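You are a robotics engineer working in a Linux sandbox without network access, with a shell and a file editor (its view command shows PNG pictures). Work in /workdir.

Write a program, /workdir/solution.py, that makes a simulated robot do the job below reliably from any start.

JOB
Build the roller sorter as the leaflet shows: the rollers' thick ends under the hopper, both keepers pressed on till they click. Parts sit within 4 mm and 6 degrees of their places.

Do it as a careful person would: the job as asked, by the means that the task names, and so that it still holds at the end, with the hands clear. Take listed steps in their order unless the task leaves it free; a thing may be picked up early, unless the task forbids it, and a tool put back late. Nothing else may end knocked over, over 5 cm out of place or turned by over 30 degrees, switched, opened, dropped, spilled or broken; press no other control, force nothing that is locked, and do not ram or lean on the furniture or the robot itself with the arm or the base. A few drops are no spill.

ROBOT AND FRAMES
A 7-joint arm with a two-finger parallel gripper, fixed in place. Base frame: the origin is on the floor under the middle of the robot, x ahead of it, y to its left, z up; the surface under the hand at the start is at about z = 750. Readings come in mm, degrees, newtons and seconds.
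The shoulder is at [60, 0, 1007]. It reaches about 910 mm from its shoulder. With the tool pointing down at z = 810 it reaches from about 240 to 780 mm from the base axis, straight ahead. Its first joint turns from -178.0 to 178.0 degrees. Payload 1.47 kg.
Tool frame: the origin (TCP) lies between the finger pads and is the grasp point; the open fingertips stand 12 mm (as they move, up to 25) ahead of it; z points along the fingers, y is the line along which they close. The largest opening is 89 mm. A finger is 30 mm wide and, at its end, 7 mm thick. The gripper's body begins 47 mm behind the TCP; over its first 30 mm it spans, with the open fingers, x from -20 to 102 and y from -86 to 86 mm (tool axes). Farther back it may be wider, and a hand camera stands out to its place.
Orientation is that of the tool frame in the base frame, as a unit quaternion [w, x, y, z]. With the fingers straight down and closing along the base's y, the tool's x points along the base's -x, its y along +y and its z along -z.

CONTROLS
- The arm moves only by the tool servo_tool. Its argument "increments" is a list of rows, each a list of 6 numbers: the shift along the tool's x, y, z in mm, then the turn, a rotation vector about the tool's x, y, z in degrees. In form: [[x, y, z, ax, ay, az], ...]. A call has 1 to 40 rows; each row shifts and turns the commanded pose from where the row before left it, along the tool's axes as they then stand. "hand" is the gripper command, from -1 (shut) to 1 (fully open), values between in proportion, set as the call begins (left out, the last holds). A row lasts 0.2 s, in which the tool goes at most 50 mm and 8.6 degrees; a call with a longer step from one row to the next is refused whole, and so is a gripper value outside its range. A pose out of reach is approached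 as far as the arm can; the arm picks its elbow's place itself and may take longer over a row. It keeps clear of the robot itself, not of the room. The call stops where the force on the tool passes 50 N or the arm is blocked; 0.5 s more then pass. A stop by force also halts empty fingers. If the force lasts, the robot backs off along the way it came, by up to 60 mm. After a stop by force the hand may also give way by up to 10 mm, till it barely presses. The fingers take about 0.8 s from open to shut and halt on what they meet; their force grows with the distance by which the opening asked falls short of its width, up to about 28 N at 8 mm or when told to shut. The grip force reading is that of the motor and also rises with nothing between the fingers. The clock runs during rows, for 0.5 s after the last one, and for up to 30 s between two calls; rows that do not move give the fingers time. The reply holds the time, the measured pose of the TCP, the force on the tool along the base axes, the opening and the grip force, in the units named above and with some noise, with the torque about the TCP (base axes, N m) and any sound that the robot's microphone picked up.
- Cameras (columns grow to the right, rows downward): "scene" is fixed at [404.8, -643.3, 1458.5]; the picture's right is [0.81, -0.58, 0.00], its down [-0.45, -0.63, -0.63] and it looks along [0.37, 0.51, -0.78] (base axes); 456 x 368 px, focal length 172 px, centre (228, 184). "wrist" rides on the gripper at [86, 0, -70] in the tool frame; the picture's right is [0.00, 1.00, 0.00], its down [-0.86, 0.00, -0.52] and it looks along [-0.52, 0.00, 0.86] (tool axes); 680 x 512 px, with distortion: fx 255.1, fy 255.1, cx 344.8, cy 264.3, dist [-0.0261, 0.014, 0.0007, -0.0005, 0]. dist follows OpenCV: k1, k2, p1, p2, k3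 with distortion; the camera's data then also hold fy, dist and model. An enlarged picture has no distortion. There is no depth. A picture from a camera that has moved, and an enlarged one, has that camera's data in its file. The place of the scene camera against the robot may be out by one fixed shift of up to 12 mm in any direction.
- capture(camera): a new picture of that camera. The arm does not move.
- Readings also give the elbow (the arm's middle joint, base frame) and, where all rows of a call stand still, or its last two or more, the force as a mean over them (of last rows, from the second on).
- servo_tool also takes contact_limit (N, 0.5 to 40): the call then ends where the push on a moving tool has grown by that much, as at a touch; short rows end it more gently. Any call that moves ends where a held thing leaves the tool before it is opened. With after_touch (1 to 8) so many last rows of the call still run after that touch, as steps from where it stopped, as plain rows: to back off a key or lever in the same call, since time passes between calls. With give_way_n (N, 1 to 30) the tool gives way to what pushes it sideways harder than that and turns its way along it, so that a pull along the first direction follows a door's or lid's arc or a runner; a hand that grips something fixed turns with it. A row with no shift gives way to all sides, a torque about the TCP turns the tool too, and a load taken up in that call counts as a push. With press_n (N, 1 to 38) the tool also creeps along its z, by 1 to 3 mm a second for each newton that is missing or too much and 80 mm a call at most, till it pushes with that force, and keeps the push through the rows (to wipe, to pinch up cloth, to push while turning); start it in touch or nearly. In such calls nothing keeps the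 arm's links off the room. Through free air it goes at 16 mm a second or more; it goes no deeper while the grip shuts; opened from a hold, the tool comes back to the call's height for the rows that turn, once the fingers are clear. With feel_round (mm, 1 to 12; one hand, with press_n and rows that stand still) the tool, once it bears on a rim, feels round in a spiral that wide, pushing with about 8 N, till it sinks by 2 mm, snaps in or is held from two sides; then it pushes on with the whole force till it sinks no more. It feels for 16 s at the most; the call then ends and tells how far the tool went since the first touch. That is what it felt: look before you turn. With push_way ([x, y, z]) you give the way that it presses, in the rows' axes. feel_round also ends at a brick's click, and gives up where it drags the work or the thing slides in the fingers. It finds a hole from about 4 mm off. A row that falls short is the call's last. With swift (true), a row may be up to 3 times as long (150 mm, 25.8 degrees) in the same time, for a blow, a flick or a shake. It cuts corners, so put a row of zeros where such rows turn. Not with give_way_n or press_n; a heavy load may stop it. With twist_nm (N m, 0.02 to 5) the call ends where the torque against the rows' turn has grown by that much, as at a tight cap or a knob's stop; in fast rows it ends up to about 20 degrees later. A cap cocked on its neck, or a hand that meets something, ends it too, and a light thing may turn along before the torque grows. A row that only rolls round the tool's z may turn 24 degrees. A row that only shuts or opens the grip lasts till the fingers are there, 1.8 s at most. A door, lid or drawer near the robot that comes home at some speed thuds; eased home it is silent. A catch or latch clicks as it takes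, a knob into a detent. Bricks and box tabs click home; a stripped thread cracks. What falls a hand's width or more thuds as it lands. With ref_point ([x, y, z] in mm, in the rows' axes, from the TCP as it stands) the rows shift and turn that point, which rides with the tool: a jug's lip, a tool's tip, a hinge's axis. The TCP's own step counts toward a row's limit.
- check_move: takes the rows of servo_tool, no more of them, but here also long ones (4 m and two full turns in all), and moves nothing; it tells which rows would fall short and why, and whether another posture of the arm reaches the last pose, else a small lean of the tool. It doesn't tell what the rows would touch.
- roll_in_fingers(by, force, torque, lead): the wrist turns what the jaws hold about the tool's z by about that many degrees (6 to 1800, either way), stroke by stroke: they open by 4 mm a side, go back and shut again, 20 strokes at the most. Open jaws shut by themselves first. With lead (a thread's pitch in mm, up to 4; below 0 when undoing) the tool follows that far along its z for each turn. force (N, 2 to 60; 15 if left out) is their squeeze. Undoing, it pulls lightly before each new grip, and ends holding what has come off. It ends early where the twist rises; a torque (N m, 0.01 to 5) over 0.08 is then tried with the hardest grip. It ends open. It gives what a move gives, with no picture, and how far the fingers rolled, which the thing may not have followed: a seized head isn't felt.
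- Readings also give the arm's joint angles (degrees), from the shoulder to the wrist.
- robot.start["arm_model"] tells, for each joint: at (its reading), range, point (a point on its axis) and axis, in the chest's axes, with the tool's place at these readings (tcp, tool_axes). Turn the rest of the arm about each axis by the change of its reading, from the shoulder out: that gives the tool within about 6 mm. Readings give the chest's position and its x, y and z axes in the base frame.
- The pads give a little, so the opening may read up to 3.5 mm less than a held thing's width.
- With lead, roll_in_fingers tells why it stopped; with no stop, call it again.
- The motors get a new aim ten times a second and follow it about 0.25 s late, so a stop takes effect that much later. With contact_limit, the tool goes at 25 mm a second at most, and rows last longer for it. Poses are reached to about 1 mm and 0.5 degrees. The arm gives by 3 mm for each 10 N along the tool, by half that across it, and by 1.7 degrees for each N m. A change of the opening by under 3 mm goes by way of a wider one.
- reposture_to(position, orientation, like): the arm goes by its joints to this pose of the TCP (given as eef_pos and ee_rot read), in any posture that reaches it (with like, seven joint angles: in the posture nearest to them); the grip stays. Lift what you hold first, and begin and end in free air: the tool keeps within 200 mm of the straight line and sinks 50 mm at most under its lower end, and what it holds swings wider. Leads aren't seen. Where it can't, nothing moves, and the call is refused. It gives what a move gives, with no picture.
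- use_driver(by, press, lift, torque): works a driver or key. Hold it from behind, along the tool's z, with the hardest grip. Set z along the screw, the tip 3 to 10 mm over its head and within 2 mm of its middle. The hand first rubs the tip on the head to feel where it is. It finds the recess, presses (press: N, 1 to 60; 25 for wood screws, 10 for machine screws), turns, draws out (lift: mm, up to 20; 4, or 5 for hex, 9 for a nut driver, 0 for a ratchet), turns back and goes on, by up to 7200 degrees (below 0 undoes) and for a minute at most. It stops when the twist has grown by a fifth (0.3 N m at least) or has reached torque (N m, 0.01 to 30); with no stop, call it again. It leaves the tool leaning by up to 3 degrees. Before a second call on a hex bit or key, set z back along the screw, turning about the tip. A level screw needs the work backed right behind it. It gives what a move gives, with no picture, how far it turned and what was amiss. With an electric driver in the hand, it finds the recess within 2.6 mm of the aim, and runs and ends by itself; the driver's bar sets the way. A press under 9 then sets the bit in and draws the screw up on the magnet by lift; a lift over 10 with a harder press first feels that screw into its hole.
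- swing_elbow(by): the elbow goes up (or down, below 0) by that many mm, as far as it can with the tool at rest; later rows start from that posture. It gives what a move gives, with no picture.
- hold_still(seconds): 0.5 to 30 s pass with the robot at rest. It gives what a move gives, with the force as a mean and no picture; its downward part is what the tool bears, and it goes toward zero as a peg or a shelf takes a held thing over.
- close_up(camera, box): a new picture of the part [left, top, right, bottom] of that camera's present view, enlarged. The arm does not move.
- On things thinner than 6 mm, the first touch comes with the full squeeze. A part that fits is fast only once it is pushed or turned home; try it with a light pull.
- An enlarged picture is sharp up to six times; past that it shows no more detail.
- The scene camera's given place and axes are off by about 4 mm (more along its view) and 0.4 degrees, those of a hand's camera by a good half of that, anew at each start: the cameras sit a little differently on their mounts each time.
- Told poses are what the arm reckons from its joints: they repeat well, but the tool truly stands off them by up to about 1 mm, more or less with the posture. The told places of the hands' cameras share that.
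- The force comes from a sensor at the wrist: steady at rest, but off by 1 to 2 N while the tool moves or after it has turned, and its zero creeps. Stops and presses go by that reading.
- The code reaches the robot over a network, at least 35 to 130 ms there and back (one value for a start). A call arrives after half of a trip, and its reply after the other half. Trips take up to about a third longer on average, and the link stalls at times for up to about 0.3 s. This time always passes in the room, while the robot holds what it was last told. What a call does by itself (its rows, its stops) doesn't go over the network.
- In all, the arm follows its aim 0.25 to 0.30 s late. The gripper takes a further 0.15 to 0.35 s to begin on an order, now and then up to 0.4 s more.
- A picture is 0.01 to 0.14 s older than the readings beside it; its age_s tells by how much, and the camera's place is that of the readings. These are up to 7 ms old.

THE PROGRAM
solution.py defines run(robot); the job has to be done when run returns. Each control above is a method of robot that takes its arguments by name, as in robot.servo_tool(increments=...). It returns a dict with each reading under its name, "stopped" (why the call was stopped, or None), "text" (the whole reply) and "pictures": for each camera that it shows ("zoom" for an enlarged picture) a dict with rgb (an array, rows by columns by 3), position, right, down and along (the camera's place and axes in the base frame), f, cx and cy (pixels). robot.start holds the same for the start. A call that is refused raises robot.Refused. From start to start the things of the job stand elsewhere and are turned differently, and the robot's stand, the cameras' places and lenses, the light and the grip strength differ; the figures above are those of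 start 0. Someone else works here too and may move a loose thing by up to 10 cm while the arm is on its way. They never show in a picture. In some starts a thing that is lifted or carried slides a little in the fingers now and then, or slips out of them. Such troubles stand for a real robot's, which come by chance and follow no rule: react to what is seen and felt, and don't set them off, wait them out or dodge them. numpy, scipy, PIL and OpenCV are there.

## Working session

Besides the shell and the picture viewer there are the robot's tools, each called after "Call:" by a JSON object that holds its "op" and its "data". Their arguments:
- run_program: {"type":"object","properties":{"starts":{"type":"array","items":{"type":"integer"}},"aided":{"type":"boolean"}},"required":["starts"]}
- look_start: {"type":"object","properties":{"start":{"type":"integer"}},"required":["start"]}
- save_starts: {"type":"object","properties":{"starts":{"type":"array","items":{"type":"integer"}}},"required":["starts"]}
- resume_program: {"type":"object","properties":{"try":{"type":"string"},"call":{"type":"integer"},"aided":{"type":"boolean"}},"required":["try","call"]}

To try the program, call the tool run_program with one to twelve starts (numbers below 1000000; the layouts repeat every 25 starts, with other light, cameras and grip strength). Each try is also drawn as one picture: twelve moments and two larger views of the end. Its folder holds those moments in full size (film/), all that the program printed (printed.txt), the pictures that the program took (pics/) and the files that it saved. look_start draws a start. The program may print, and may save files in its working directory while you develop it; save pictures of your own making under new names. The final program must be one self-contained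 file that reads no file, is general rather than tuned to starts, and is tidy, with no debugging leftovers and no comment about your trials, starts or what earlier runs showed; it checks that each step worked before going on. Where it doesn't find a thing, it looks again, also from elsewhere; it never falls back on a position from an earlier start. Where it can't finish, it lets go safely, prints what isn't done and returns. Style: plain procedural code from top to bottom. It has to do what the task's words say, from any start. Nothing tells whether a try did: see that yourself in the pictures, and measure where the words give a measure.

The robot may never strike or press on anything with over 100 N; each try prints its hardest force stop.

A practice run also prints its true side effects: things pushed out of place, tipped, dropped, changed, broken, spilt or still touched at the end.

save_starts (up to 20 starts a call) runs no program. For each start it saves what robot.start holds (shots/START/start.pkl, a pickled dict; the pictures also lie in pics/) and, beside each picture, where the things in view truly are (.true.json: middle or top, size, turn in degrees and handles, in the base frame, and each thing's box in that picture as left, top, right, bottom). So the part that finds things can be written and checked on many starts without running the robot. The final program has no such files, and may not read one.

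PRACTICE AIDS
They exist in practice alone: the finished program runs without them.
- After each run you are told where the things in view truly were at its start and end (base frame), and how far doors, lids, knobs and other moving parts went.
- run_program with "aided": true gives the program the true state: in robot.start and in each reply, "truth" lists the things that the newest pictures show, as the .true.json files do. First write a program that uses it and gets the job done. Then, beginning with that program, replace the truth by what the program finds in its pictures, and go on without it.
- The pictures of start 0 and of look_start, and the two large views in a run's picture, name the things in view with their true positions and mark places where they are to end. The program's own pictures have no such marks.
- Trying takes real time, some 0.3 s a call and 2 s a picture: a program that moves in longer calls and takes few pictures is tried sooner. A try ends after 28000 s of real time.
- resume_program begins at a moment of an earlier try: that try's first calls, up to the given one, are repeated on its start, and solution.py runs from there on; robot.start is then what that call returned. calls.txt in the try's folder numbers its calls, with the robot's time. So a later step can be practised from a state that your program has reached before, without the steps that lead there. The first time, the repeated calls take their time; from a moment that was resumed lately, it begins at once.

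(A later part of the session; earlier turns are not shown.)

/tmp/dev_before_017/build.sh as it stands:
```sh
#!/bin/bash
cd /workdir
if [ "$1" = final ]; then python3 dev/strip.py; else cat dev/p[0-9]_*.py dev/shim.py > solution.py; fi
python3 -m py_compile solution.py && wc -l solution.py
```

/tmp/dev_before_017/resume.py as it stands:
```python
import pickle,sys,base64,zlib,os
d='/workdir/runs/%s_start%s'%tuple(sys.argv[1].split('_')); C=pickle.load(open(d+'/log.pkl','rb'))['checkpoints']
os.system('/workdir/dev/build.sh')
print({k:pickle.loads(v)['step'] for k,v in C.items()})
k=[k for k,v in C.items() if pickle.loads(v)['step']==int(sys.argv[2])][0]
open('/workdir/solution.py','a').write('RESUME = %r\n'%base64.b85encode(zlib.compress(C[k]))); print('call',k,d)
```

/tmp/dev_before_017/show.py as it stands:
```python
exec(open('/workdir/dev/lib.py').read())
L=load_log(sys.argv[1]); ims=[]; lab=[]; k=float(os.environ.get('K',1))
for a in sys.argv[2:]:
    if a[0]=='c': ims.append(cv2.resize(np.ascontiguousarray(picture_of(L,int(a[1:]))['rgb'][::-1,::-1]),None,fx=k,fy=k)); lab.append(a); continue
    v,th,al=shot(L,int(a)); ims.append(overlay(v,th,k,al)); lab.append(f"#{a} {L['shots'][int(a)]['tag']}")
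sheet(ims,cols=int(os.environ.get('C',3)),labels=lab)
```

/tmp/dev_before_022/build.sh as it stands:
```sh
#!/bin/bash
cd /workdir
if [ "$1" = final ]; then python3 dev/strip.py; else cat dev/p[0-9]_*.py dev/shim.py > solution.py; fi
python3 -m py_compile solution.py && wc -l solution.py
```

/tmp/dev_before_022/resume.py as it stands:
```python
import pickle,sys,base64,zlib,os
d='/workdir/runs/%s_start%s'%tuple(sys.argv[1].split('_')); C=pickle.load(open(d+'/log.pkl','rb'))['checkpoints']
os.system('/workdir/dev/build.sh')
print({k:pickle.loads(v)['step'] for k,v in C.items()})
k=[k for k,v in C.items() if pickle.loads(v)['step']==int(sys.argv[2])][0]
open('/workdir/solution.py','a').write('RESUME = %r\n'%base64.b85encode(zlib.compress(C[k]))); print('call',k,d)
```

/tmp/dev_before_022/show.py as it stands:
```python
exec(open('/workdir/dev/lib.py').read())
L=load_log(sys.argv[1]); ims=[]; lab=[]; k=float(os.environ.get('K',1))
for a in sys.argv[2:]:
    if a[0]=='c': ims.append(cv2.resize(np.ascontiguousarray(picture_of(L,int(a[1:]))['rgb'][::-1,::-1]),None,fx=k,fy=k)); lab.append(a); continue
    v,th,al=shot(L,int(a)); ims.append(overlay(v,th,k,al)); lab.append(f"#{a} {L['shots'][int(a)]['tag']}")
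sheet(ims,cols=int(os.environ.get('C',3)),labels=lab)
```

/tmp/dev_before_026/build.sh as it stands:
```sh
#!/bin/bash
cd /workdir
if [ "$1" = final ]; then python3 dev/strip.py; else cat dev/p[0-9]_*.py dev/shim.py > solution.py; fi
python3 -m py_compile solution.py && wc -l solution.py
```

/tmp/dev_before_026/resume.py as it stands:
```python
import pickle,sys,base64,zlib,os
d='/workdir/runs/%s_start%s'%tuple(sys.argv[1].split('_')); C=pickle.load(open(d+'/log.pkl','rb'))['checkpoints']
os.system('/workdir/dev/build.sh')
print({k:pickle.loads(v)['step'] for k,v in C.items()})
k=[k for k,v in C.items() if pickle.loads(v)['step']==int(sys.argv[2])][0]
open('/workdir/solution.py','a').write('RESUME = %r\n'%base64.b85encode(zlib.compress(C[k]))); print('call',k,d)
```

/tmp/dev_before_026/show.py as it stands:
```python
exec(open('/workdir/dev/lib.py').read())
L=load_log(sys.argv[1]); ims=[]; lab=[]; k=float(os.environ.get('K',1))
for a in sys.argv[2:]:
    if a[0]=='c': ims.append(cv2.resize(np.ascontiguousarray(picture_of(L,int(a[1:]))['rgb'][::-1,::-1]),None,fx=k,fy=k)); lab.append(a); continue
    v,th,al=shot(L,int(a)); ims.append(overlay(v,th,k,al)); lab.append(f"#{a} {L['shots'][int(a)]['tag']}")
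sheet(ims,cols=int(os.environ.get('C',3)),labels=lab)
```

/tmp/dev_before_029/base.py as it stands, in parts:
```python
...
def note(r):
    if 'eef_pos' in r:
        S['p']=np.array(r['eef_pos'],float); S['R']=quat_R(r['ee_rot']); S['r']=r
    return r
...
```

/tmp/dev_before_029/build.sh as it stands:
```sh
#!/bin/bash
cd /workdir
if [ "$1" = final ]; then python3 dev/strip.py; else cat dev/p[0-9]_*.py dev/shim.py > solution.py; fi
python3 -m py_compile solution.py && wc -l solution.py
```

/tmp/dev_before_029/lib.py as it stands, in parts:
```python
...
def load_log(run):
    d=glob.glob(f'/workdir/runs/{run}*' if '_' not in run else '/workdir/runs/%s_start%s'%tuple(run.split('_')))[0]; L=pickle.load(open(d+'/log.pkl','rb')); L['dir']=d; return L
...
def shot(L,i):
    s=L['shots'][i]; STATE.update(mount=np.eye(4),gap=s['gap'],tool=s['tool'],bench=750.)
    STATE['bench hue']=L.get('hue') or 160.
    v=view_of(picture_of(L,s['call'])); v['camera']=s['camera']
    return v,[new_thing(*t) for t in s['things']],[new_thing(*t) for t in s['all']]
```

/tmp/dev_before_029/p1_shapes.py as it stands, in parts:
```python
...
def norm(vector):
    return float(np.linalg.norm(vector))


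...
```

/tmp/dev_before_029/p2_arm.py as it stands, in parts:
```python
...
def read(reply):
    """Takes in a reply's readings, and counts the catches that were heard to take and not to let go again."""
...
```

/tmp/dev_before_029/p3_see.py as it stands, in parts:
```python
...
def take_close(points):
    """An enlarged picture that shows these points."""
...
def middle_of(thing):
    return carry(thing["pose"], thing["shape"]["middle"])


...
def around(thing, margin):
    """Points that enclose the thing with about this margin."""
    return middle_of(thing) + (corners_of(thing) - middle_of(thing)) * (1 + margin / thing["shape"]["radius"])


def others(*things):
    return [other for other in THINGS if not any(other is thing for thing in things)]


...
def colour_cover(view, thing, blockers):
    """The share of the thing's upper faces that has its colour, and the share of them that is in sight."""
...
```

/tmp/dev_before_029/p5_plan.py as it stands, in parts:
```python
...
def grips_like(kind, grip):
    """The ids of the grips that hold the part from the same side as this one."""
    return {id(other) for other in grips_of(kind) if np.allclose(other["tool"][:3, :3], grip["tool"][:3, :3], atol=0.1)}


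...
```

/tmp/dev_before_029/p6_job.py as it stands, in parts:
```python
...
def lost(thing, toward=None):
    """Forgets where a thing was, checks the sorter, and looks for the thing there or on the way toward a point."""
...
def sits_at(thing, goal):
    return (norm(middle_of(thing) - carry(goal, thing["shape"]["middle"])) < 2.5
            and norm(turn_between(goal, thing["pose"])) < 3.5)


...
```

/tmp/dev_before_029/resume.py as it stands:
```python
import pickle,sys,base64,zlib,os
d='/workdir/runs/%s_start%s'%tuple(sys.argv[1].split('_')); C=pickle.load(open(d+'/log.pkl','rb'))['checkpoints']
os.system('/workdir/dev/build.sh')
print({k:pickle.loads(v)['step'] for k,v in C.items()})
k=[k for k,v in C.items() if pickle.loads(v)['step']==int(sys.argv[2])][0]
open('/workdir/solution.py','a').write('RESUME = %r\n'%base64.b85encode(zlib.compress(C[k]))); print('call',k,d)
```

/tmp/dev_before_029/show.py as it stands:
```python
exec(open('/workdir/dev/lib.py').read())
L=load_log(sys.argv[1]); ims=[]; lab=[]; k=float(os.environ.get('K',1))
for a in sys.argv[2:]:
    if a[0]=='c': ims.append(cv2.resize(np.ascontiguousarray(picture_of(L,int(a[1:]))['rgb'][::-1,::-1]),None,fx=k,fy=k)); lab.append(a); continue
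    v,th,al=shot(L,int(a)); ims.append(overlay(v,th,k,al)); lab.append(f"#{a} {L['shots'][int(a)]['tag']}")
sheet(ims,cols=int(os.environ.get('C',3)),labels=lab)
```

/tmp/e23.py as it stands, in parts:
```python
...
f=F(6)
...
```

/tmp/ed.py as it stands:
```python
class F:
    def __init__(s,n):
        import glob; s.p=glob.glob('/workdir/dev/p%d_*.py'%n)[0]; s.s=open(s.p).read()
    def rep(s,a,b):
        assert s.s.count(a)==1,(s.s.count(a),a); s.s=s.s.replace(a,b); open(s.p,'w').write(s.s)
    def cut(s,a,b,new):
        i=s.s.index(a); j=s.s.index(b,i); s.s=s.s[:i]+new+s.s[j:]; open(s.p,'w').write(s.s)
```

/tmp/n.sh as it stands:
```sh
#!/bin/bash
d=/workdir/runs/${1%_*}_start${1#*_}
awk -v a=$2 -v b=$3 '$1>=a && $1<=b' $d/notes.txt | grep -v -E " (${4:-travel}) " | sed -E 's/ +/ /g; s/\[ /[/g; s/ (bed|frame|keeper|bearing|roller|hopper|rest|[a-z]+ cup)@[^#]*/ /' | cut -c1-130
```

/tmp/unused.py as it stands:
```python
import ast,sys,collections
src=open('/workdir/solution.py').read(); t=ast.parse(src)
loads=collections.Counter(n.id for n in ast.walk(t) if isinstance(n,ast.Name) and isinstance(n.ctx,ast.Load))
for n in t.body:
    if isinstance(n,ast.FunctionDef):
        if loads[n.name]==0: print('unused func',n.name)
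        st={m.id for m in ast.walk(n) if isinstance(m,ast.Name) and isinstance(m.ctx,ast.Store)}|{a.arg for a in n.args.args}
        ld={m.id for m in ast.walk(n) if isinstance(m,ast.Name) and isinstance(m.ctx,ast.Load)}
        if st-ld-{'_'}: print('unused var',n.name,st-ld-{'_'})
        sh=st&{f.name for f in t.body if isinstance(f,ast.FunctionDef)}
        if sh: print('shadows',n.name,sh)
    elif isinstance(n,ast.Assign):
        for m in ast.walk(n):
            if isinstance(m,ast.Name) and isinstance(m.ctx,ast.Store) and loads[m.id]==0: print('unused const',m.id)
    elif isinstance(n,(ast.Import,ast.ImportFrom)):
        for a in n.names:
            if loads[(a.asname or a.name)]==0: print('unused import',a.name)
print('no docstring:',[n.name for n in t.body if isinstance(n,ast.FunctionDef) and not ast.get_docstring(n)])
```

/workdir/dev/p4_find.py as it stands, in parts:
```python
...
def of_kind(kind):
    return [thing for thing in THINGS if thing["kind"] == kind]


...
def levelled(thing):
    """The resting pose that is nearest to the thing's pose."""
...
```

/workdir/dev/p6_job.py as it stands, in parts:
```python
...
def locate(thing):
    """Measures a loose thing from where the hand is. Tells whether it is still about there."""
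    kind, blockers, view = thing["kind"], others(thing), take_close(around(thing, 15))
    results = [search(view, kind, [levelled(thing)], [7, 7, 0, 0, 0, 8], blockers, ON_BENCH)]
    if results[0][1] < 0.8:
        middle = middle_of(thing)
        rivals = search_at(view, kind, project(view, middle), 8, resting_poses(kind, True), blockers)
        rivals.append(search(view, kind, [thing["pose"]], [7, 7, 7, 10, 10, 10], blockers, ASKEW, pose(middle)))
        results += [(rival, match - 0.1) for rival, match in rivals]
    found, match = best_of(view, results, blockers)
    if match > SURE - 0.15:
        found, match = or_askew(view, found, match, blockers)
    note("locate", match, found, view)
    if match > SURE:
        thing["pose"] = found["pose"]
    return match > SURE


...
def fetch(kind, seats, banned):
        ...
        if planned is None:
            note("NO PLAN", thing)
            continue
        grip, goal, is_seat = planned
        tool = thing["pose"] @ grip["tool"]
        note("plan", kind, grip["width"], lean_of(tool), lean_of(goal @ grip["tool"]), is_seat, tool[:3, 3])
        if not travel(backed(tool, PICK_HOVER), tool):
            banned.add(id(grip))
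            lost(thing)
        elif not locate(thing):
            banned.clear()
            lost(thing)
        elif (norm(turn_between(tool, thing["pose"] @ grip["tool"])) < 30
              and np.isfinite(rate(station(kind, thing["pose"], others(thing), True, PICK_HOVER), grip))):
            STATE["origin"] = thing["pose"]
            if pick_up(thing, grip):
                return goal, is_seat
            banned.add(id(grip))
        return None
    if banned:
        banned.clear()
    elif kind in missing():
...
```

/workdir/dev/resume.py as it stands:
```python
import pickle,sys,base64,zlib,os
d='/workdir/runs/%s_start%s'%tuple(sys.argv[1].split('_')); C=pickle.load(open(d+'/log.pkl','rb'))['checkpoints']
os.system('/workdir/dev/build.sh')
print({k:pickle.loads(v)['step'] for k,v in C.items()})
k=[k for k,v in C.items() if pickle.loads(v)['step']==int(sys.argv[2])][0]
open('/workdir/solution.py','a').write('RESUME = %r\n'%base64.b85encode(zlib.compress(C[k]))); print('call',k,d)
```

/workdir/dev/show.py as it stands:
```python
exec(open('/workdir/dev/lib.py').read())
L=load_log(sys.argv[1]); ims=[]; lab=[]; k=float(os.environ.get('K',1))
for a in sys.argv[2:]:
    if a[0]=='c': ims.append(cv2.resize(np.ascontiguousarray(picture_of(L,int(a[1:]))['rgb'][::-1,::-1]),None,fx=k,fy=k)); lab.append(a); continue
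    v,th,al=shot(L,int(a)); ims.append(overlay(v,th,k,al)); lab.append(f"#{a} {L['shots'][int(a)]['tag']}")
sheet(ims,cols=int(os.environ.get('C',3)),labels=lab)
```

View /workdir/runs/029_start230/film.png

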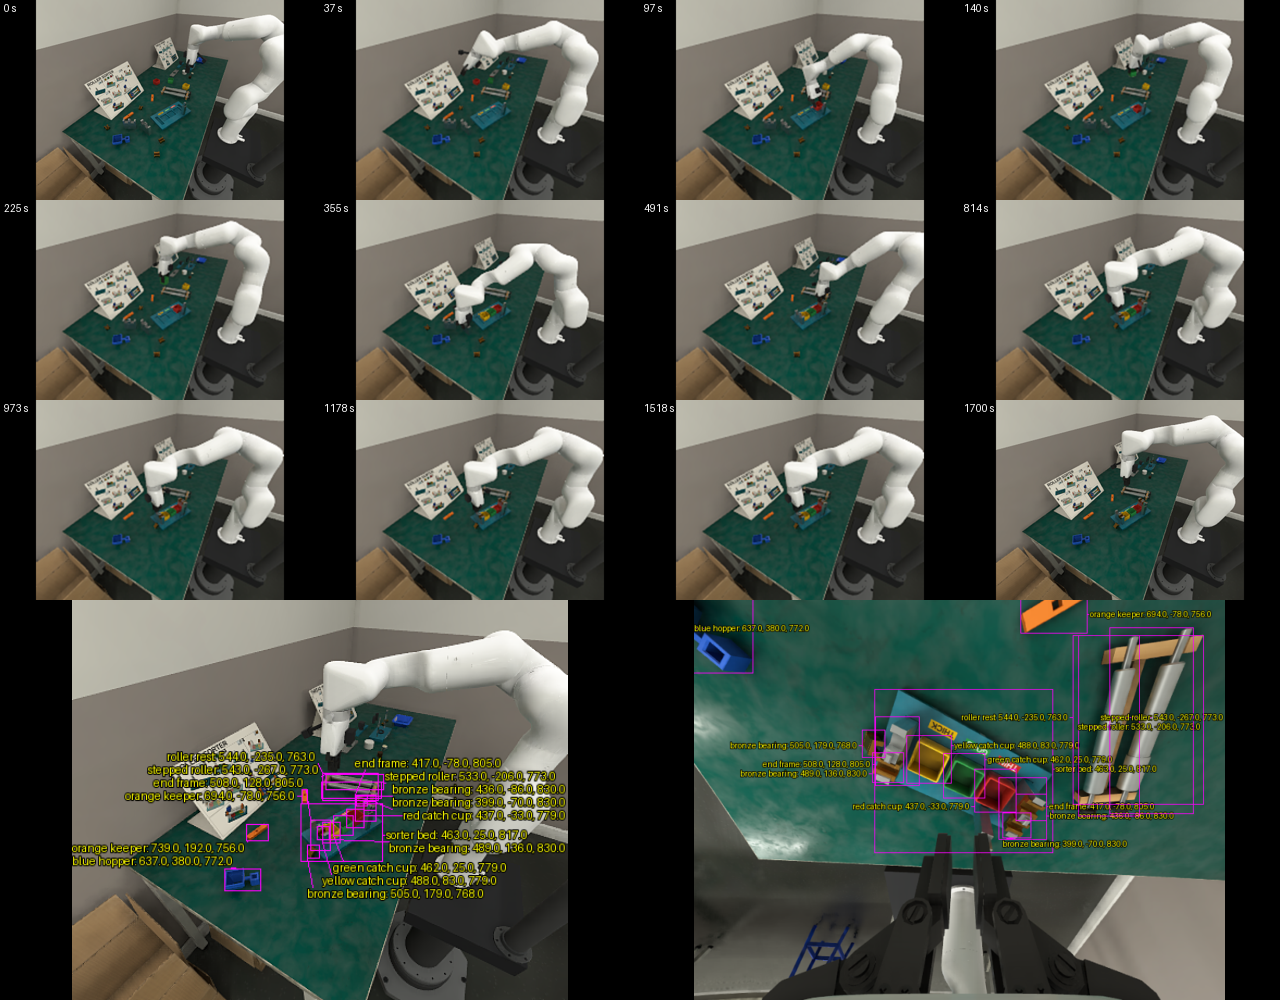

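```bash
cd /workdir; K=0.5 C=4 python3 dev/show.py 029_230 80 82 83 84 85 86 89 108
```

```text
(no output)
```

View /tmp/m.png

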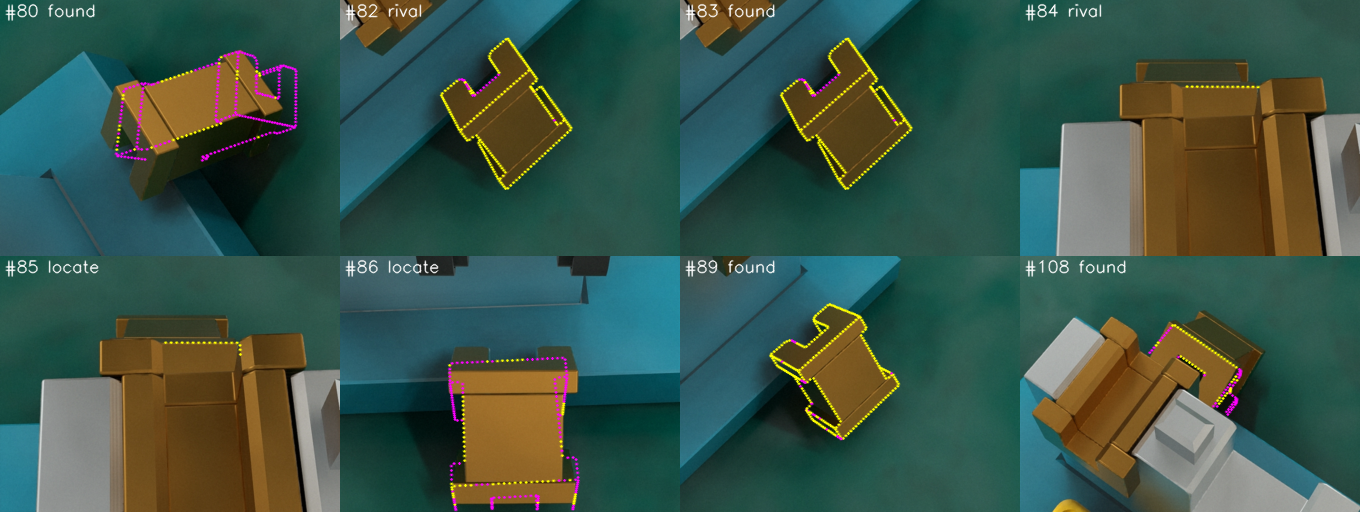

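```bash
cd /workdir; dev/build.sh; cat dev/lib.py; cat > /tmp/insight.py <<'E'
exec(open('/workdir/dev/lib.py').read())
import glob
rows=[]
for d in sorted(glob.glob('/workdir/runs/023_*')+glob.glob('/workdir/runs/022_*')+glob.glob('/workdir/runs/029_*')):
    name=os.path.basename(d).replace('_start','_'); L=load_log(name)
    for i,s in enumerate(L['shots']):
        if s['tag']=='locate':
            v,th,al=shot(L,i)
            rows.append((S.colour_cover(v,th[0],al)[1],name,i,th[0]['kind']))
rows.sort()
for r in rows[:40]: print('%.2f'%r[0],*r[1:])
print(len(rows), np.percentile([r[0] for r in rows],[5,10,25,50]))
E
OMP_NUM_THREADS=1 python3 /tmp/insight.py
```

```text
1970 solution.py
import pickle,glob,time,sys,os
os.environ.setdefault('OMP_NUM_THREADS','1')
for f in sorted(glob.glob('/workdir/dev/p[0-9]_*.py')): exec(compile(open(f).read(),f,'exec'))
NAMES={'sorter bed':'bed','end frame':'frame','bronze bearing':'bearing','stepped roller':'roller','orange keeper':'keeper','blue hopper':'hopper','red catch cup':'red cup','green catch cup':'green cup','yellow catch cup':'yellow cup','roller rest':'rest'}
SYM={'bed':360,'hopper':360,'roller':360}
def true_thing(t):
    k=NAMES[t['name']]; yaw=t['yaw']-(90 if k=='roller' else 0); T=pose(turn=Z*yaw); T[:3,3]=np.array(t['centre'])-T[:3,:3]@SHAPES[k]['middle']
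    return new_thing(k,T)
def yaw_of(T): return np.degrees(np.arctan2(T[1,0],T[0,0]))
def err(a,b):
    s=SYM.get(a['kind'],180); return np.r_[middle_of(a)-middle_of(b),(yaw_of(a['pose'])-yaw_of(b['pose'])+s/2)%s-s/2]
def overlay(view,things,k=1.0,blockers=(),rot=True):
    o=cv2.resize(np.clip(view['image'],0,255).astype(np.uint8),None,fx=k,fy=k,interpolation=cv2.INTER_CUBIC)
    for t in things:
        P,A,S=seen_edges(view,[t],[b for b in list(things)+list(blockers) if b is not t])
        if len(P)==0: continue
        n,d,w=edge_offsets(view,P,A,2.0)
        for a,ww,d_ in zip(project(view,P),w,d): cv2.circle(o,tuple(np.round(((a+.5)*k-.5)*16).astype(int)),12,(255,255,0) if ww>.3 and abs(d_)<1.3 else (255,0,255),-1,cv2.LINE_AA,4)
    return np.ascontiguousarray(o[::-1,::-1]) if rot else o
def sheet(ims,out='/tmp/m.png',cols=3,labels=None):
    h=max(i.shape[0] for i in ims); w=max(i.shape[1] for i in ims); W=np.zeros((h*((len(ims)+cols-1)//cols),w*cols,3),np.uint8)
    for i,im in enumerate(ims):
        im=np.ascontiguousarray(im)
        if labels: cv2.putText(im,labels[i],(4,16),0,.55,(255,255,255),1,cv2.LINE_AA)
        W[i//cols*h:i//cols*h+im.shape[0],i%cols*w:i%cols*w+im.shape[1]]=im
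    cv2.imwrite(out,W[:,:,::-1])
np.set_printoptions(precision=2,suppress=True,linewidth=200)
def note(*a): pass
def load_log(run):
    d=glob.glob(f'/workdir/runs/{run}*' if '_' not in run else '/workdir/runs/%s_start%s'%tuple(run.split('_')))[0]; L=pickle.load(open(d+'/log.pkl','rb')); L['dir']=d; return L
def picture_of(L,call):
    name,k,r=L['replies'][call-1]; c=list(r['pictures'])[0]
    p=r['pictures'][c]
    if 'rgb' in p: return dict(p,rgb=cv2.imdecode(p['rgb'],1))
    import json
    for f in glob.glob(f"{L['dir']}/pics/*_{c}.json"):
        j=json.load(open(f))
        if 'position' in j and norm(np.array(j['position'])-p['position'])<.06 and abs(j['f']-p['f'])<.06 and abs(j['cx']-p['cx'])<.06: return dict(p,rgb=cv2.imread(f[:-4]+'png')[:,:,::-1])
    return dict(p,rgb=np.zeros((512,680,3),np.uint8))
def shot(L,i):
    s=L['shots'][i]; STATE.update(mount=np.eye(4),gap=s['gap'],tool=s['tool'],bench=750.)
    STATE['bench hue']=L.get('hue') or 160.
    v=view_of(picture_of(L,s['call'])); v['camera']=s['camera']
    return v,[new_thing(*t) for t in s['things']],[new_thing(*t) for t in s['all']]Traceback (most recent call last):
  File "/tmp/insight.py", line 9, in <module>
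    rows.append((S.colour_cover(v,th[0],al)[1],name,i,th[0]['kind']))
                 ^
NameError: name 'S' is not defined. Did you mean: 's'?
```

```bash
cd /workdir; sed -i 's/S\.colour_cover/colour_cover/' /tmp/insight.py; OMP_NUM_THREADS=1 python3 /tmp/insight.py; cat dev/p5_plan.py
```

```text
0.17 029_230 149 bearing
0.18 029_230 119 bearing
0.20 029_230 91 bearing
0.20 029_230 97 bearing
0.20 029_230 103 bearing
0.20 029_230 155 bearing
0.20 029_230 165 bearing
0.21 029_230 85 bearing
0.21 029_230 113 bearing
0.21 029_230 129 bearing
0.21 029_230 139 bearing
0.86 022_175 141 roller
0.86 023_204 125 roller
0.87 023_211 173 hopper
0.89 023_204 27 red cup
0.90 023_207 127 roller
0.90 023_207 138 keeper
0.93 022_201 113 roller
0.93 023_204 60 frame
0.94 023_211 25 red cup
0.95 023_207 117 roller
0.96 023_204 143 roller
0.96 023_211 155 keeper
0.97 022_201 123 roller
0.97 023_204 151 roller
0.97 029_230 162 bearing
0.97 022_175 128 roller
0.97 022_175 138 roller
0.97 022_184 114 roller
0.97 022_184 124 roller
0.97 022_185 120 roller
0.97 022_185 130 roller
0.97 022_202 121 roller
0.97 022_202 131 roller
0.97 023_203 137 roller
0.97 023_204 120 roller
0.97 023_205 123 roller
0.97 023_205 133 roller
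0.97 023_206 120 roller
0.97 023_208 120 roller
293 [0.89 0.97 1.   1.  ]


# ---------------------------------------------------------------- planning

PINCHES = {     # closing axis, width, the point between the pads, and a cost that ranks them
    "cup": [(X, 54, (0, 0, 30), 0), (Y, 52, (0, 0, 30), 0), (Z, 42, (0, 0, 21), 3)],
    "frame": [(X, 20, (0, 0, 60), 0), (X, 20, (0, 0, 40), 1.5), (Y, 84, (0, 0, 66), 2), (Y, 84, (0, 0, 44), 2.5)],
    "bearing": [(X, 32, (0, 0, 11), 0), (Y, 28, (0, 0, 11), 0.5), (Z, 19.4, (0, 0, 9.7), 3)],
    "roller": [(Y, 29, (-16, 0, 2), 0), (Y, 33, (-50, 0, 2), 5), (Y, 24, (50, 0, 2), 7)],
    "keeper": [(Y, 84, (0, 0, 10), 0.3), (X, 20, (0, 0, 10), 0), (Z, 12, (0, 0, 6), 0),
               (Y, 84, (0, 0, 2), 0.4), (X, 20, (0, 0, 2), 0.1)],
    "hopper": [(X, 26, (0, 56, 16), 0), (X, 54, (0, 0, 36), 1.5), (Y, 54, (0, 0, 40), 2)]}


def grips_of(kind):
    """Ways to hold a part: the tool's pose in the part's frame, the width held and a cost.

    The last resorts cost more: a keeper is so thin that it can be turned over only when pinched by a corner,
    and a roller that lies against the bed can be nipped only just above its axis.
    """
    if kind not in GRIPS:
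        GRIPS[kind], skin = [], SHAPES[kind]["skin"]
        asides, least = (span(8, 4), 0.08) if kind == "keeper" else (span(8, 8), 0.2)
        for axis, width, point, cost in PINCHES[kind.split()[-1]]:
            face = skin[abs((skin - point) @ axis - width / 2) < 0.5]
            ahead, tip, found = -Z if axis[2] == 0 else X, fingertip(width), []
            for side, angle, aside, back in grid((1, -1), range(0, 360, 15), asides, (0, 2, 5, 9, 13)):
                straight = pose_from_axes(point, [np.cross(side * axis, ahead), side * axis, ahead])
                tool = straight @ pose(turn=angle * Y) @ pose([aside, 0, 8 - tip - back])
                x, _, z = carry(inverse(tool), face).T
                touched = ((abs(x) < 15) & (z < tip - 1.5) & (z > tip - 32)).sum()
                found.append((tool, touched, cost + 0.05 * abs(aside) + 0.05 * back))
            most = max(touched for _, touched, _ in found)
            shares = [(tool, touched / most, cost) for tool, touched, cost in found if touched > least * most]
            GRIPS[kind] += [{"tool": tool, "width": width, "cost": cost + 1 - share + 4 * (share <= 0.2)}
                            for tool, share, cost in shares]
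        GRIPS[kind] += [dict(grip, tool=grip["tool"] @ pose(-back * Z), cost=grip["cost"] + 0.7 * back)
                        for grip in GRIPS[kind] for back in (5, 8) if kind == "roller" and grip["cost"] < 2]
    return GRIPS[kind]


def grips_like(kind, grip):
    """The ids of the grips that hold the part from the same side as this one."""
    return {id(other) for other in grips_of(kind) if np.allclose(other["tool"][:3, :3], grip["tool"][:3, :3], atol=0.1)}


def skins(things):
    return np.vstack([np.zeros((0, 3))] + [carry(thing["pose"], thing["shape"]["skin"]) for thing in things])


def clearance(body, frame, points, enough):
    """How far the body keeps from the points, up to what is enough."""
    local, least = frame[:3, :3].T @ points.T - (frame[:3, 3] @ frame[:3, :3])[:, None], enough
    local = in_box(local, body["boxes"][:, 0].min(axis=0) - least, body["boxes"][:, 1].max(axis=0) + least)
    for (low, high), planes in zip(body["boxes"], body["planes"]) if local.size else []:
        least = depth_outside(planes, in_box(local, low - least, high + least).T).min(initial=least)
    return least


def arm_room(joints, points):
    """How far the forearm and the wrist joint's housing keep from the points; no sensor would feel them touch."""
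    _, places, axes = arm_at(joints)
    spine = places[5] + np.vstack([np.outer(span(45, 45), axes[5]), np.outer(np.arange(-60, -300, -60), axes[4])])
    return cdist(spine, points[points[:, 2] > spine[:, 2].min() - 80]).min(initial=np.inf) - 50


def in_box(columns, low, high):
    x, y, z = columns
    return columns[:, (z < high[2]) & (z > low[2]) & (x < high[0]) & (x > low[0]) & (y < high[1]) & (y > low[1])]


def within(points, place, reach):
    return points[np.linalg.norm(points[:, :2] - place[:2], axis=1) < reach]


def lean_of(tool):
    return np.degrees(np.arccos(np.clip(-tool[2, 2], -1, 1)))


def backed(tool, height):
    """The tool drawn back till it is so much higher: straight up, but never along the line on which it closes."""
    way = Z - tool[2, 1] * tool[:3, 1]
    return moved(tool, height * way / max(way[2], 0.3))


def seat_depth(thing):
    return SEAT_DEPTHS[thing["kind"].split()[-1]]


def opening(width, to_pick):
    """The opening with which the fingers come to a part of this width, or leave it."""
    return min(FULL_GAP, width + (12 if to_pick else 5))


def station(kind, frame, things, to_pick, hover):
    """A pose at which a part is picked up or set down, with what stands round it."""
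    place, up = frame[:3, 3], frame[2, :3] @ np.array([grip["tool"][:3, :3] for grip in grips_of(kind)])
    standing, from_above = skins(things), (abs(up[:, 1]) < 0.72) & (up[:, 2] < -0.45)
    leans = np.where(from_above, np.degrees(np.arccos(np.clip(-up[:, 2], -1, 1))), np.inf)
    return {"pose": frame, "to pick": to_pick, "hover": hover, "leans": leans, "rated": {}, "postures": {},
            "own": carry(frame, SHAPES[kind]["skin"]), "things": within(standing, place, 260),
            "clutter": within(STATE["clutter"], place, 260),
            "far and near": np.vstack([standing[::3], STATE["clutter"]])}


def rate(stop, grip):
    """What it costs to use this grip at a station: the hand must fit there and the arm must reach."""
    if id(grip) not in stop["rated"]:
        stop["rated"][id(grip)] = np.inf
        tool = stop["pose"] @ grip["tool"]
        hover = backed(tool, stop["hover"])
        shut, spread = hand_body(grip["width"]), hand_body(opening(grip["width"], stop["to pick"]))
        if carry(tool, shut["corners"])[:, 2].min() < STATE["bench"] + 1.5 or not in_reach(hover):
            return np.inf
        room = 8.0
        for height in (0, 30):
            if room < 0.3 or clearance(spread, backed(tool, height), stop["own"], 1.0) < 1.0:
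                return np.inf
            room = clearance(spread, backed(tool, height), stop["things"], room)
        room = clearance(shut, tool, stop["things"], room)
        key = tuple(np.rint(np.r_[tool[:3, 3] / 25, 10 * tool[:3, 1], 10 * tool[:3, 2]]))
        if room >= 0.3 and key not in stop["postures"]:
            found = postures([hover, tool])
            stop["postures"][key] = found if found and arm_room(found[1], stop["far and near"]) > 20 else None
        if room < 0.3 or stop["postures"][key] is None:
            return np.inf
        joints = stop["postures"][key][0]
        crowded = 15 - clearance(spread, tool, stop["clutter"], 15)
        stop["rated"][id(grip)] = 3 * (1 - room / 8) ** 2 + 0.25 * crowded + abs(joints[2]) / 40 + abs(joints[6]) / 400
    return stop["rated"][id(grip)]


def best_transfer(kind, source, targets, banned=()):
    """The cheapest grip that serves at the source and at one of the targets: (cost, grip, target), or None."""
    grips, options = grips_of(kind), []
    for target in targets:
        costs = source["leans"] / 30 + target["leans"] / 20
        options += [(grips[k]["cost"] + costs[k], grips[k], target) for k in np.flatnonzero(np.isfinite(costs))
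                    if id(grips[k]) not in banned]
    best = (np.inf, None, None)
    for cost, grip, target in sorted(options, key=lambda option: option[0]):
        if cost >= best[0]:
            break
        cost += rate(target, grip)
        if cost < best[0] and cost + rate(source, grip) < best[0]:
            best = (cost + rate(source, grip), grip, target)
    return best if best[1] else None


def free_spots(thing, near):
    """Places on the bare bench, in easy reach and near a point, with room for the thing and the fingers."""
    bare = STATE["bare"]
    taken = cKDTree(np.vstack([skins(others(thing)), STATE["clutter"]])[:, :2])
    room = np.minimum(taken.query(bare[:, :2])[0] - thing["shape"]["radius"], 70)
    reach = np.linalg.norm(bare[:, :2] - STATE["arm"]["points"][0, :2], axis=1)
    cost = np.linalg.norm((bare - near)[:, :2], axis=1) - 6 * room + 3 * np.maximum(abs(reach - 480) - 90, 0)
    cost[(room < 12) | (reach > 660) | (reach < 260)] = np.inf
    spots = []
    while len(spots) < 3 and np.isfinite(cost.min()):
        spots.append(bare[cost.argmin()])
        cost[np.linalg.norm(bare - spots[-1], axis=1) < 90] = np.inf
    return spots


def stops_at(thing, spot, toppled):
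    """Stations at which the part could rest on the bench at this spot, turned all round."""
    kind, stops = thing["kind"], []
    rests = resting_poses(kind, True)[-1:] if kind == "roller" else on_both_sides(resting_poses(kind, toppled))
    for rest, turn in itertools.product(rests, range(0, 360, 45)):
        middle = carry(rest, thing["shape"]["middle"])
        frame = moved(rest, (spot - middle) * [1, 1, 0], (bearing_of(spot) + turn) * Z, middle)
        stops.append(station(kind, frame, others(thing), True, PICK_HOVER))
    return stops


def high_over(seat):
    """How far over its seat a part passes clear of the whole sorter."""
    return POST_HEIGHT + 30 - seat[2, 3]


def seat_station(thing, seat):
    return station(thing["kind"], bed_pose() @ seat, others(thing), False, high_over(seat))


def plan(thing, seats, banned):
    """The next transfer on a part's way to one of the seats: (grip, pose, whether that is a seat), or None.

    Where no one grip serves both where it lies and at its seat, it is set down in between, up to three times.
    """
    kind, goals = thing["kind"], [seat_station(thing, seat) for seat in seats]
    source = station(kind, thing["pose"], others(thing), True, PICK_HOVER)
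    direct = best_transfer(kind, source, goals, banned)
    for spot in [] if direct and direct[0] < 7 else free_spots(thing, goals[0]["pose"][:3, 3]):
        stops = stops_at(thing, spot, thing["pose"][2, 2] < 0.8)
        ahead, paid = goals, {id(goal): 0.0 for goal in goals}
        for _ in range(3):
            steps = [(stop, best_transfer(kind, stop, ahead)) for stop in stops if id(stop) not in paid]
            paid.update({id(stop): step[0] + paid[id(step[2])] for stop, step in steps if step})
            ahead = [stop for stop, step in steps if step]
            firsts = [step for step in (best_transfer(kind, source, [stop], banned) for stop in ahead) if step]
            if firsts:
                cost, grip, stop = min(firsts, key=lambda step: step[0] + paid[id(step[2])])
                if direct and direct[0] < cost + paid[id(stop)] + 2:
                    return direct[1], direct[2]["pose"], True
                return grip, stop["pose"], False
    return (direct[1], direct[2]["pose"], True) if direct else None


def way_is_clear(start, end, points):
    """Whether arm, hand and load keep clear of the points while the joints go straight from start to end."""
    held, way = STATE["held"], np.linspace(start, end, int(abs(end - start).max() / 3) + 3)
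    tools = [arm_at(joints)[0] for joints in way]
    if min(tool[2, 3] for tool in tools) < min(tools[0][2, 3], tools[-1][2, 3]) - 45:
        return False
    if any(arm_room(joints, points) < 18 for joints in way):
        return False
    for tool in tools:
        bodies = [(hand_body(STATE["gap"]), tool)] + ([(held["shape"], tool @ STATE["in hand"])] if held else [])
        for body, frame in bodies:
            low = carry(frame, body["corners"])[:, 2].min() < STATE["bench"] + 20
            if low or clearance(body, frame, within(points, frame[:3, 3], 330), 18) < 18:
                return False
    return True


def posture_like(tool, joints):
    """The posture for this pose that keeps the elbow as it is at these joint angles."""
    there, points, _ = arm_at(joints)
    return solve_arm(tool, joints, side_of(there) @ (points[3] - points[0])) if in_reach(tool) else None


def travel(goal, then=None):
    """Goes to a pose through free air: straight up, across by the joints, straight down. Tells whether it got there.

    It keeps above the sorter's height wherever someone may have pushed it, and feels its way down.
    then: a pose to be reached from there without a change of posture.
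    """
    found = postures([goal] + ([] if then is None else [then]))
    if found is None:
        return False
    roof = [carry(bed["pose"], grid(span(245, 30), span(185, 30), [POST_HEIGHT])) for bed in of_kind("bed")]
    points = np.vstack([skins(others(STATE["held"])), STATE["clutter"], *roof])
    start, routes = STATE["aim"], []
    for height in STATE["bench"] + np.array([0, 110, 150, 190, 230, 280, 330]):
        ends = [raised(tool, max(0, height - tool[2, 3])) for tool in (start, goal)]
        joints = [STATE["joints"] if height <= start[2, 3] else posture_like(ends[0], STATE["joints"]),
                  posture_like(ends[1], found[0])]
        if joints[0] is not None and joints[1] is not None:
            routes.append([(ends[0], joints[0]), (ends[1], joints[1])])
    middle = overlook(bearing_of((start + goal)[:3, 3] / 2), 430, 300, 0)
    routes += [[route[0], (middle, postures([middle])[0]), route[1]] for route in routes[::-1]]
    clear = (route for route in routes if all(way_is_clear(a[1], b[1], points) for a, b in zip(route, route[1:])))
    route = next(clear, routes[len(routes) // 2] if routes else None)
    if route is None:
        return False
    note("travel", len(route), route[0][0][2, 3], route[-1][0][2, 3], route[-1][1])
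    if not is_at(route[0][0]):
        move(route[0][0])
    for tool, joints in route[1:]:
        if still_held():
            reposture(tool, joints)
    if still_held() and is_at(route[-1][0], 8) and not is_at(goal, 1.5) and touch(goal, 8.0, 5.0):
        note("BUMPED", STATE["tool"][:3, 3], STATE["force"])
        move(route[-1][0])
        return False
    return is_at(goal, 8)


def overlook(bearing, reach, height, lean):
    """A tool pose at this bearing and reach from the shoulder and this height over the bench, leaning outward."""
    outward = pose(turn=bearing * Z) @ pose([reach, 0, STATE["bench"] + height], -lean * Y) @ pose(turn=180 * X)
    return moved(outward, STATE["arm"]["points"][0] * [1, 1, 0])


def still_held():
    """Whether the fingers are still stopped by what they took, if they took anything."""
    return STATE["held"] is None or STATE["gap"] > STATE["grip"]["width"] - 4


GRIPS = {}
PICK_HOVER = 65.0
POST_HEIGHT = 134.0
SEAT_DEPTHS = {"cup": 9.0, "frame": 9.0, "bearing": 20.0, "roller": 12.0, "keeper": 11.0, "hopper": 31.0}
```

```bash
cd /workdir; python3 - <<'E'
exec(open('/tmp/ed.py').read()); f=F(6)
f.rep('''    """Measures a loose thing from where the hand is. Tells whether it is still about there."""
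    kind, blockers, view = thing["kind"], others(thing), take_close(around(thing, 15))
''','''    """Measures a loose thing from where the hand is. Tells whether it is still about there.

    If other things hide it from here, it is taken to be where it was last seen, but only once.
    """
    kind, blockers, view = thing["kind"], others(thing), take_close(around(thing, 15))
    if colour_cover(view, thing, blockers)[1] < 0.4:
        note("HIDDEN", thing, view)
        thing["times hidden"] = thing.get("times hidden", 0) + 1
        return thing["times hidden"] == 1
''')
f.rep('''    if results[0][1] < 0.8:
        middle''','''    if results[0][1] < 0.8 or not sits_at(thing, levelled(thing)):
        middle''')
f.rep('''            banned.clear()
            lost(thing)
        elif (norm''','''            lost(thing)
            if any(norm(middle_of(again) - middle_of(thing)) < 12 for again in of_kind(kind)):
                banned |= grips_like(kind, grip)
            else:
                banned.clear()
        elif (norm''')
E
python3 dev/resume.py 029_230 8; sed -n 212,216p runs/029_start230/calls.txt
```

```text
1980 solution.py
{0: 1, 57: 2, 81: 3, 104: 4, 128: 5, 151: 6, 174: 7, 197: 8}
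call 197 /workdir/runs/029_start230
212 434.3 s servo_tool
213 435.7 s servo_tool
214 437.1 s servo_tool
215 438.9 s servo_tool
216 440.9 s reposture_to
```

Call:
{"op": "resume_program", "data": {"try": "029_start230", "call": 216}}

```text
start 230: the program ran to its end; ended at 2883 s after 1287 calls; force stops 0; side effects: none; picture: runs/030_start230/film.png
truly, at the start (base frame, mm): sorter bed middle [463.0, 25.0, 817.0], turned 66.0 degrees; red catch cup middle [782.0, -305.0, 771.0], turned 78.0 degrees; green catch cup middle [664.0, -398.0, 771.0], turned 14.0 degrees; yellow catch cup middle [488.0, -371.0, 771.0], turned -11.0 degrees; end frame middle [657.0, 268.0, 796.0], turned -63.0 degrees; bronze bearing middle [795.0, 351.0, 760.0], turned -16.0 degrees; bronze bearing middle [422.0, 257.0, 760.0], turned 60.0 degrees; end frame middle [550.0, 240.0, 796.0], turned -107.0 degrees; bronze bearing middle [403.0, 350.0, 760.0], turned 33.0 degrees; bronze bearing middle [707.0, 80.0, 760.0], turned -70.0 degrees; stepped roller middle [533.0, -206.0, 773.0], turned 99.0 degrees; stepped roller middle [543.0, -267.0, 773.0], turned 99.0 degrees; blue hopper middle [637.0, 380.0, 772.0], turned 132.0 degrees; orange keeper middle [739.0, 192.0, 756.0], turned 169.0 degrees; orange keeper middle [694.0, -78.0, 756.0], turned 29.0 degrees; roller rest middle [544.0, -235.0, 763.0], turned 9.0 degrees
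truly, at the end (base frame, mm): sorter bed middle [463.0, 25.0, 817.0], turned 66.0 degrees; red catch cup middle [437.0, -33.0, 779.0], turned -114.0 degrees; green catch cup middle [462.0, 25.0, 779.0], turned -113.0 degrees; yellow catch cup middle [489.0, 83.0, 779.0], turned 66.0 degrees; end frame middle [508.0, 128.0, 805.0], turned -114.0 degrees; bronze bearing middle [795.0, 351.0, 760.0], turned -16.0 degrees; bronze bearing middle [527.0, 120.0, 830.0], turned 67.0 degrees; end frame middle [418.0, -78.0, 805.0], turned -114.0 degrees; bronze bearing middle [405.0, 349.0, 760.0], turned 36.0 degrees; bronze bearing middle [707.0, 80.0, 760.0], turned -70.0 degrees; stepped roller middle [370.0, -472.0, 765.0], turned 34.0 degrees; stepped roller middle [570.0, -401.0, 765.0], turned -38.0 degrees; blue hopper middle [637.0, 380.0, 772.0], turned 132.0 degrees; orange keeper middle [739.0, 192.0, 756.0], turned 169.0 degrees; orange keeper middle [694.0, -78.0, 756.0], turned 29.0 degrees; roller rest middle [544.0, -234.0, 763.0], turned 9.0 degrees
truly, parts that move: second cardboard box left flap turns from -90 (shut) to 60 (open) degrees: 7 at the start, 7 to 7 on the way, 7 at the end
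undone ['bearing', 'bearing', 'bearing', 'roller', 'roller', 'keeper', 'keeper', 'hopper']
calls 1287 cpu 349 4 LOST bearing|19 LOST bearing|38 ASIDE bearing|44 SLID 0.95 [|45 OCCUPIED 20.31|51 OCCUPIED 19.89|57 OCCUPIED 19.74|63 OCCUPIED 20.44|64 SLIPPED 31.90 [705.5|67 LOST bearing|87 SLID 1.00 [-0.82|116 STUCK roller|122 STUCK roller|128 STUCK roller|134 STUCK roller|140 STUCK roller|146 STUCK roller|152 STUCK roller|158 STUCK roller|164 STUCK roller|170 STUCK roller|176 STUCK roller|178 ASIDE roller|185 OCCUPIED 15.97|215 STUCK roller|221 STUCK roller|227 STUCK roller|233 STUCK roller|239 STUCK roller|245 STUCK roller|251 STUCK roller|257 STUCK roller|263 STUCK roller|269 STUCK roller|275 STUCK ro
```

```bash
cd /workdir; python3 - <<'E'
import pickle, numpy as np
A=pickle.load(open('/workdir/runs/030_start230/log.pkl','rb')); B=pickle.load(open('/workdir/runs/029_start230/log.pkl','rb'))
p=np.array(A['start']['eef_pos']); print('030 began at',p)
for i,(n,k,r) in enumerate(B['replies']):
    if 'eef_pos' in r and np.linalg.norm(np.array(r['eef_pos'])-p)<1.0: print('029 call',i+1,n,r['eef_pos'])
E
tail -1 solution.py | cut -c1-40
```

```text
030 began at [398.8 -68.7 945.4]
029 call 139 reposture_to [398.7, -68.7, 945.2]
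RESUME = b'c%01Ld(@?8S?Bo|4F~Z6ctDq;t8Aj
```

Call:
{"op": "resume_program", "data": {"try": "029_start230", "call": 293}}

```text
start 230: the program ran to its end; ended at 1378 s after 255 calls; force stops 0; side effects: none; picture: runs/031_start230/film.png
truly, at the start (base frame, mm): sorter bed middle [463.0, 25.0, 817.0], turned 66.0 degrees; red catch cup middle [782.0, -305.0, 771.0], turned 78.0 degrees; green catch cup middle [664.0, -398.0, 771.0], turned 14.0 degrees; yellow catch cup middle [488.0, -371.0, 771.0], turned -11.0 degrees; end frame middle [657.0, 268.0, 796.0], turned -63.0 degrees; bronze bearing middle [795.0, 351.0, 760.0], turned -16.0 degrees; bronze bearing middle [422.0, 257.0, 760.0], turned 60.0 degrees; end frame middle [550.0, 240.0, 796.0], turned -107.0 degrees; bronze bearing middle [403.0, 350.0, 760.0], turned 33.0 degrees; bronze bearing middle [707.0, 80.0, 760.0], turned -70.0 degrees; stepped roller middle [533.0, -206.0, 773.0], turned 99.0 degrees; stepped roller middle [543.0, -267.0, 773.0], turned 99.0 degrees; blue hopper middle [637.0, 380.0, 772.0], turned 132.0 degrees; orange keeper middle [739.0, 192.0, 756.0], turned 169.0 degrees; orange keeper middle [694.0, -78.0, 756.0], turned 29.0 degrees; roller rest middle [544.0, -235.0, 763.0], turned 9.0 degrees
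truly, at the end (base frame, mm): sorter bed middle [463.0, 25.0, 817.0], turned 66.0 degrees; red catch cup middle [437.0, -33.0, 779.0], turned -114.0 degrees; green catch cup middle [462.0, 25.0, 779.0], turned -113.0 degrees; yellow catch cup middle [488.0, 83.0, 779.0], turned 66.0 degrees; end frame middle [507.0, 128.0, 805.0], turned -114.0 degrees; bronze bearing middle [526.0, 120.0, 830.0], turned -114.0 degrees; end frame middle [418.0, -78.0, 804.0], turned -114.0 degrees; bronze bearing middle [489.0, 136.0, 830.0], turned -114.0 degrees; bronze bearing middle [437.0, -86.0, 830.0], turned -114.0 degrees; stepped roller middle [442.0, 28.0, 833.0], turned 157.0 degrees; stepped roller middle [479.0, 11.0, 833.0], turned 157.0 degrees; blue hopper middle [416.0, -29.0, 875.0], turned 66.0 degrees; orange keeper middle [507.0, 128.0, 846.0], turned 66.0 degrees; orange keeper middle [418.0, -78.0, 846.0], turned 66.0 degrees; roller rest middle [544.0, -234.0, 763.0], turned 9.0 degrees
truly, parts that move: second cardboard box left flap turns from -90 (shut) to 60 (open) degrees: 7 at the start, 7 to 7 on the way, 7 at the end
undone []
calls 255 cpu 466 2 LOST bearing|35 ASKEW bearing 0.62|41 ASKEW bearing 0.81|42 ASKEW bearing 0.82|47 ASKEW bearing 0.88|54 ASKEW bearing 0.19|56 ASKEW bearing 0.83|59 ASKEW bearing 0.69|60 ASKEW bearing 0.58|61 ASKEW bearing 0.00|64 ASKEW bearing 0.62|65 ASKEW bearing 1.00|71 ASKEW bearing 0.61|72 ASKEW bearing 0.20|78 ASKEW bearing 0.58|79 ASKEW bearing 0.33|83 STOPPED reposture_to the|83 LOST bearing|179 STOPPED servo_tool stopped|179 HEARD snap|192 STOPPED servo_tool stopped|193 SLIPPED 0.00 [739.2|195 LOST keeper|218 SLID 1.00 [-2.63|222 HEARD snap
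```

```bash
cd /workdir; /tmp/n.sh 031_230 0 135 "travel|sorter|seek" | head -70; dev/build.sh final; awk 'length>120' solution.py; python3 /tmp/unused.py; grep -n "note(\|# dev\|open(\|pickle" solution.py
```

```text
0 STEP bearing (112, -20, 70)
0 plan bearing 28 30.00 30.00 False [772.05 356.73 784.27]
2 locate 0.35 #0
2 LOST 
21 rival 0.46 0.23 0.50 0.26 #2
21 found bearing 0.46 0.23 #3
24 rival 0.57 0.67 0.77 0.65 #4
24 found bearing 0.57 0.67 #5
28 found bearing 0.26 0.00 #6
35 ASKEW bearing 0.62 0.38 #7
40 rival 0.78 0.73 0.98 0.65 #8
40 found bearing 0.78 0.73 #9
41 ASKEW bearing 0.81 1.00 #10
42 ASKEW bearing 0.82 0.17 #11
47 ASKEW bearing 0.88 0.44 #12
54 ASKEW bearing 0.19 0.15 #13
56 ASKEW bearing 0.83 0.15 #14
59 ASKEW bearing 0.69 0.75 #15
60 ASKEW bearing 0.58 0.43 #16
61 ASKEW bearing 0.00 0.56 #17
64 ASKEW bearing 0.62 0.80 #18
65 ASKEW bearing 1.00 0.58 #19
70 rival 0.41 0.11 0.64 0.15 #20
70 found bearing 0.41 0.11 #21
71 ASKEW bearing 0.61 0.18 #22
72 ASKEW bearing 0.20 0.01 #23
77 found bearing 0.36 0.16 #24
78 ASKEW bearing 0.58 0.33 #25
79 ASKEW bearing 0.33 0.04 #26
82 rival 0.63 0.03 0.97 0.00 #27
82 found bearing 0.97 0.00 #28
82 plan bearing 32 0.01 0.25 True [652.4 230.66 779.01]
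83 STOPPED reposture_to the held thing left the tool; the commanded pose is now the measured one [0.0, 0.2, -0.1]
83 LOST 
88 found bearing 0.92 0.00 #30
88 plan bearing 32 0.06 0.25 True [652.42 230.21 778.14]
91 locate 0.97 #31
94 down [-0.28 -0.07 0.14] [0.3 0.2 0.2]
95 shut 31.90 32 [0.1 0.1 0. ]
96 lifted 31.90 [-0.1 0. -0.9]
102 held 0.98 [-0.41 -0.46 -0.32] [-0.02 -0.13 0.02] #34
102 seat 0.97 #35
102 off [0.94 0.53 45.35] [-0.15 0.14 -0.36]
104 held 0.99 [-0.12 -0.29 0.08] [-0.02 -0.04 0.01] #36
104 seat 0.99 #37
104 off [0.87 0.66 23.99] [0.11 -0.2 0.12]
106 lowered 0.59 [0.6 0.2 0.3] 0
107 held 0.96 [-0.02 0.18 0.01] [-0.01 -0.02 0.01] #38
107 seat 0.98 #39
107 off [0.41 -0.85 0.49] [0.08 -0.23 0.08]
110 after 0.98 [-0.13 0.31 -0.28] [0.04 0.06 0.12] #40
110 STEP roller (0, 20, 83)
110 plan roller 29 0.03 0.24 True [530.07 -204.93 793.75]
114 locate 0.99 #41
117 down [-0.36 -0.28 -0.32] [0. 0.2 0.2]
118 shut 28.90 29 [-0.2 -0.3 2. ]
119 lifted 28.90 [-0.1 0. -3.7]
126 held 0.95 [0.57 -0.39 -0.17] [0.01 0.1 0.06] #44
126 seat 0.86 #45
126 off [0.69 0.44 36.2 ] [0.12 -0.13 -0.07]
128 held 0.97 [-0.17 -0.18 0.09] [0. -0.1 -0.06] #46
128 seat 0.86 #47
128 off [-0.37 -0.16 15.51] [0.02 -0.01 -0.1 ]
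130 lowered -0.57 [0.4 0.2 -3.3] 0
131 held 0.98 [-0.14 0.32 0.17] [-0.01 -0.06 0.08] #48
131 seat 0.87 #49
131 off [0.89 -0.41 -0.66] [0.13 -0.07 -0.06]
134 after 0.90 [1.3 -0.27 -0.81] [1.44 2.71 -0.11] #50
134 STEP roller (0, -20, 83)
134 plan roller 29 0.03 0.12 True [541.12 -266.42 795.72]
1884 solution.py
unused func run
no docstring: ['pose_from_axes', 'inverse', 'raised', 'turn_between', 'between', 'norm', 'grid', 'span', 'bed_shape', 'cup_shape', 'frame_shape', 'bearing_shape', 'roller_shape', 'keeper_shape', 'hopper_shape', 'rest_shape', 'move', 'is_at', 'project', 'rays_of', 'in_picture', 'hand_mask', 'learn_bench_hue', 'new_thing', 'middle_of', 'corners_of', 'others', 'grown', 'of_kind', 'bed_pose', 'forget', 'missing', 'skins', 'in_box', 'within', 'lean_of', 'seat_depth', 'seat_station', 'held_pose', 'has_slid', 'sits_at', 'run']
```

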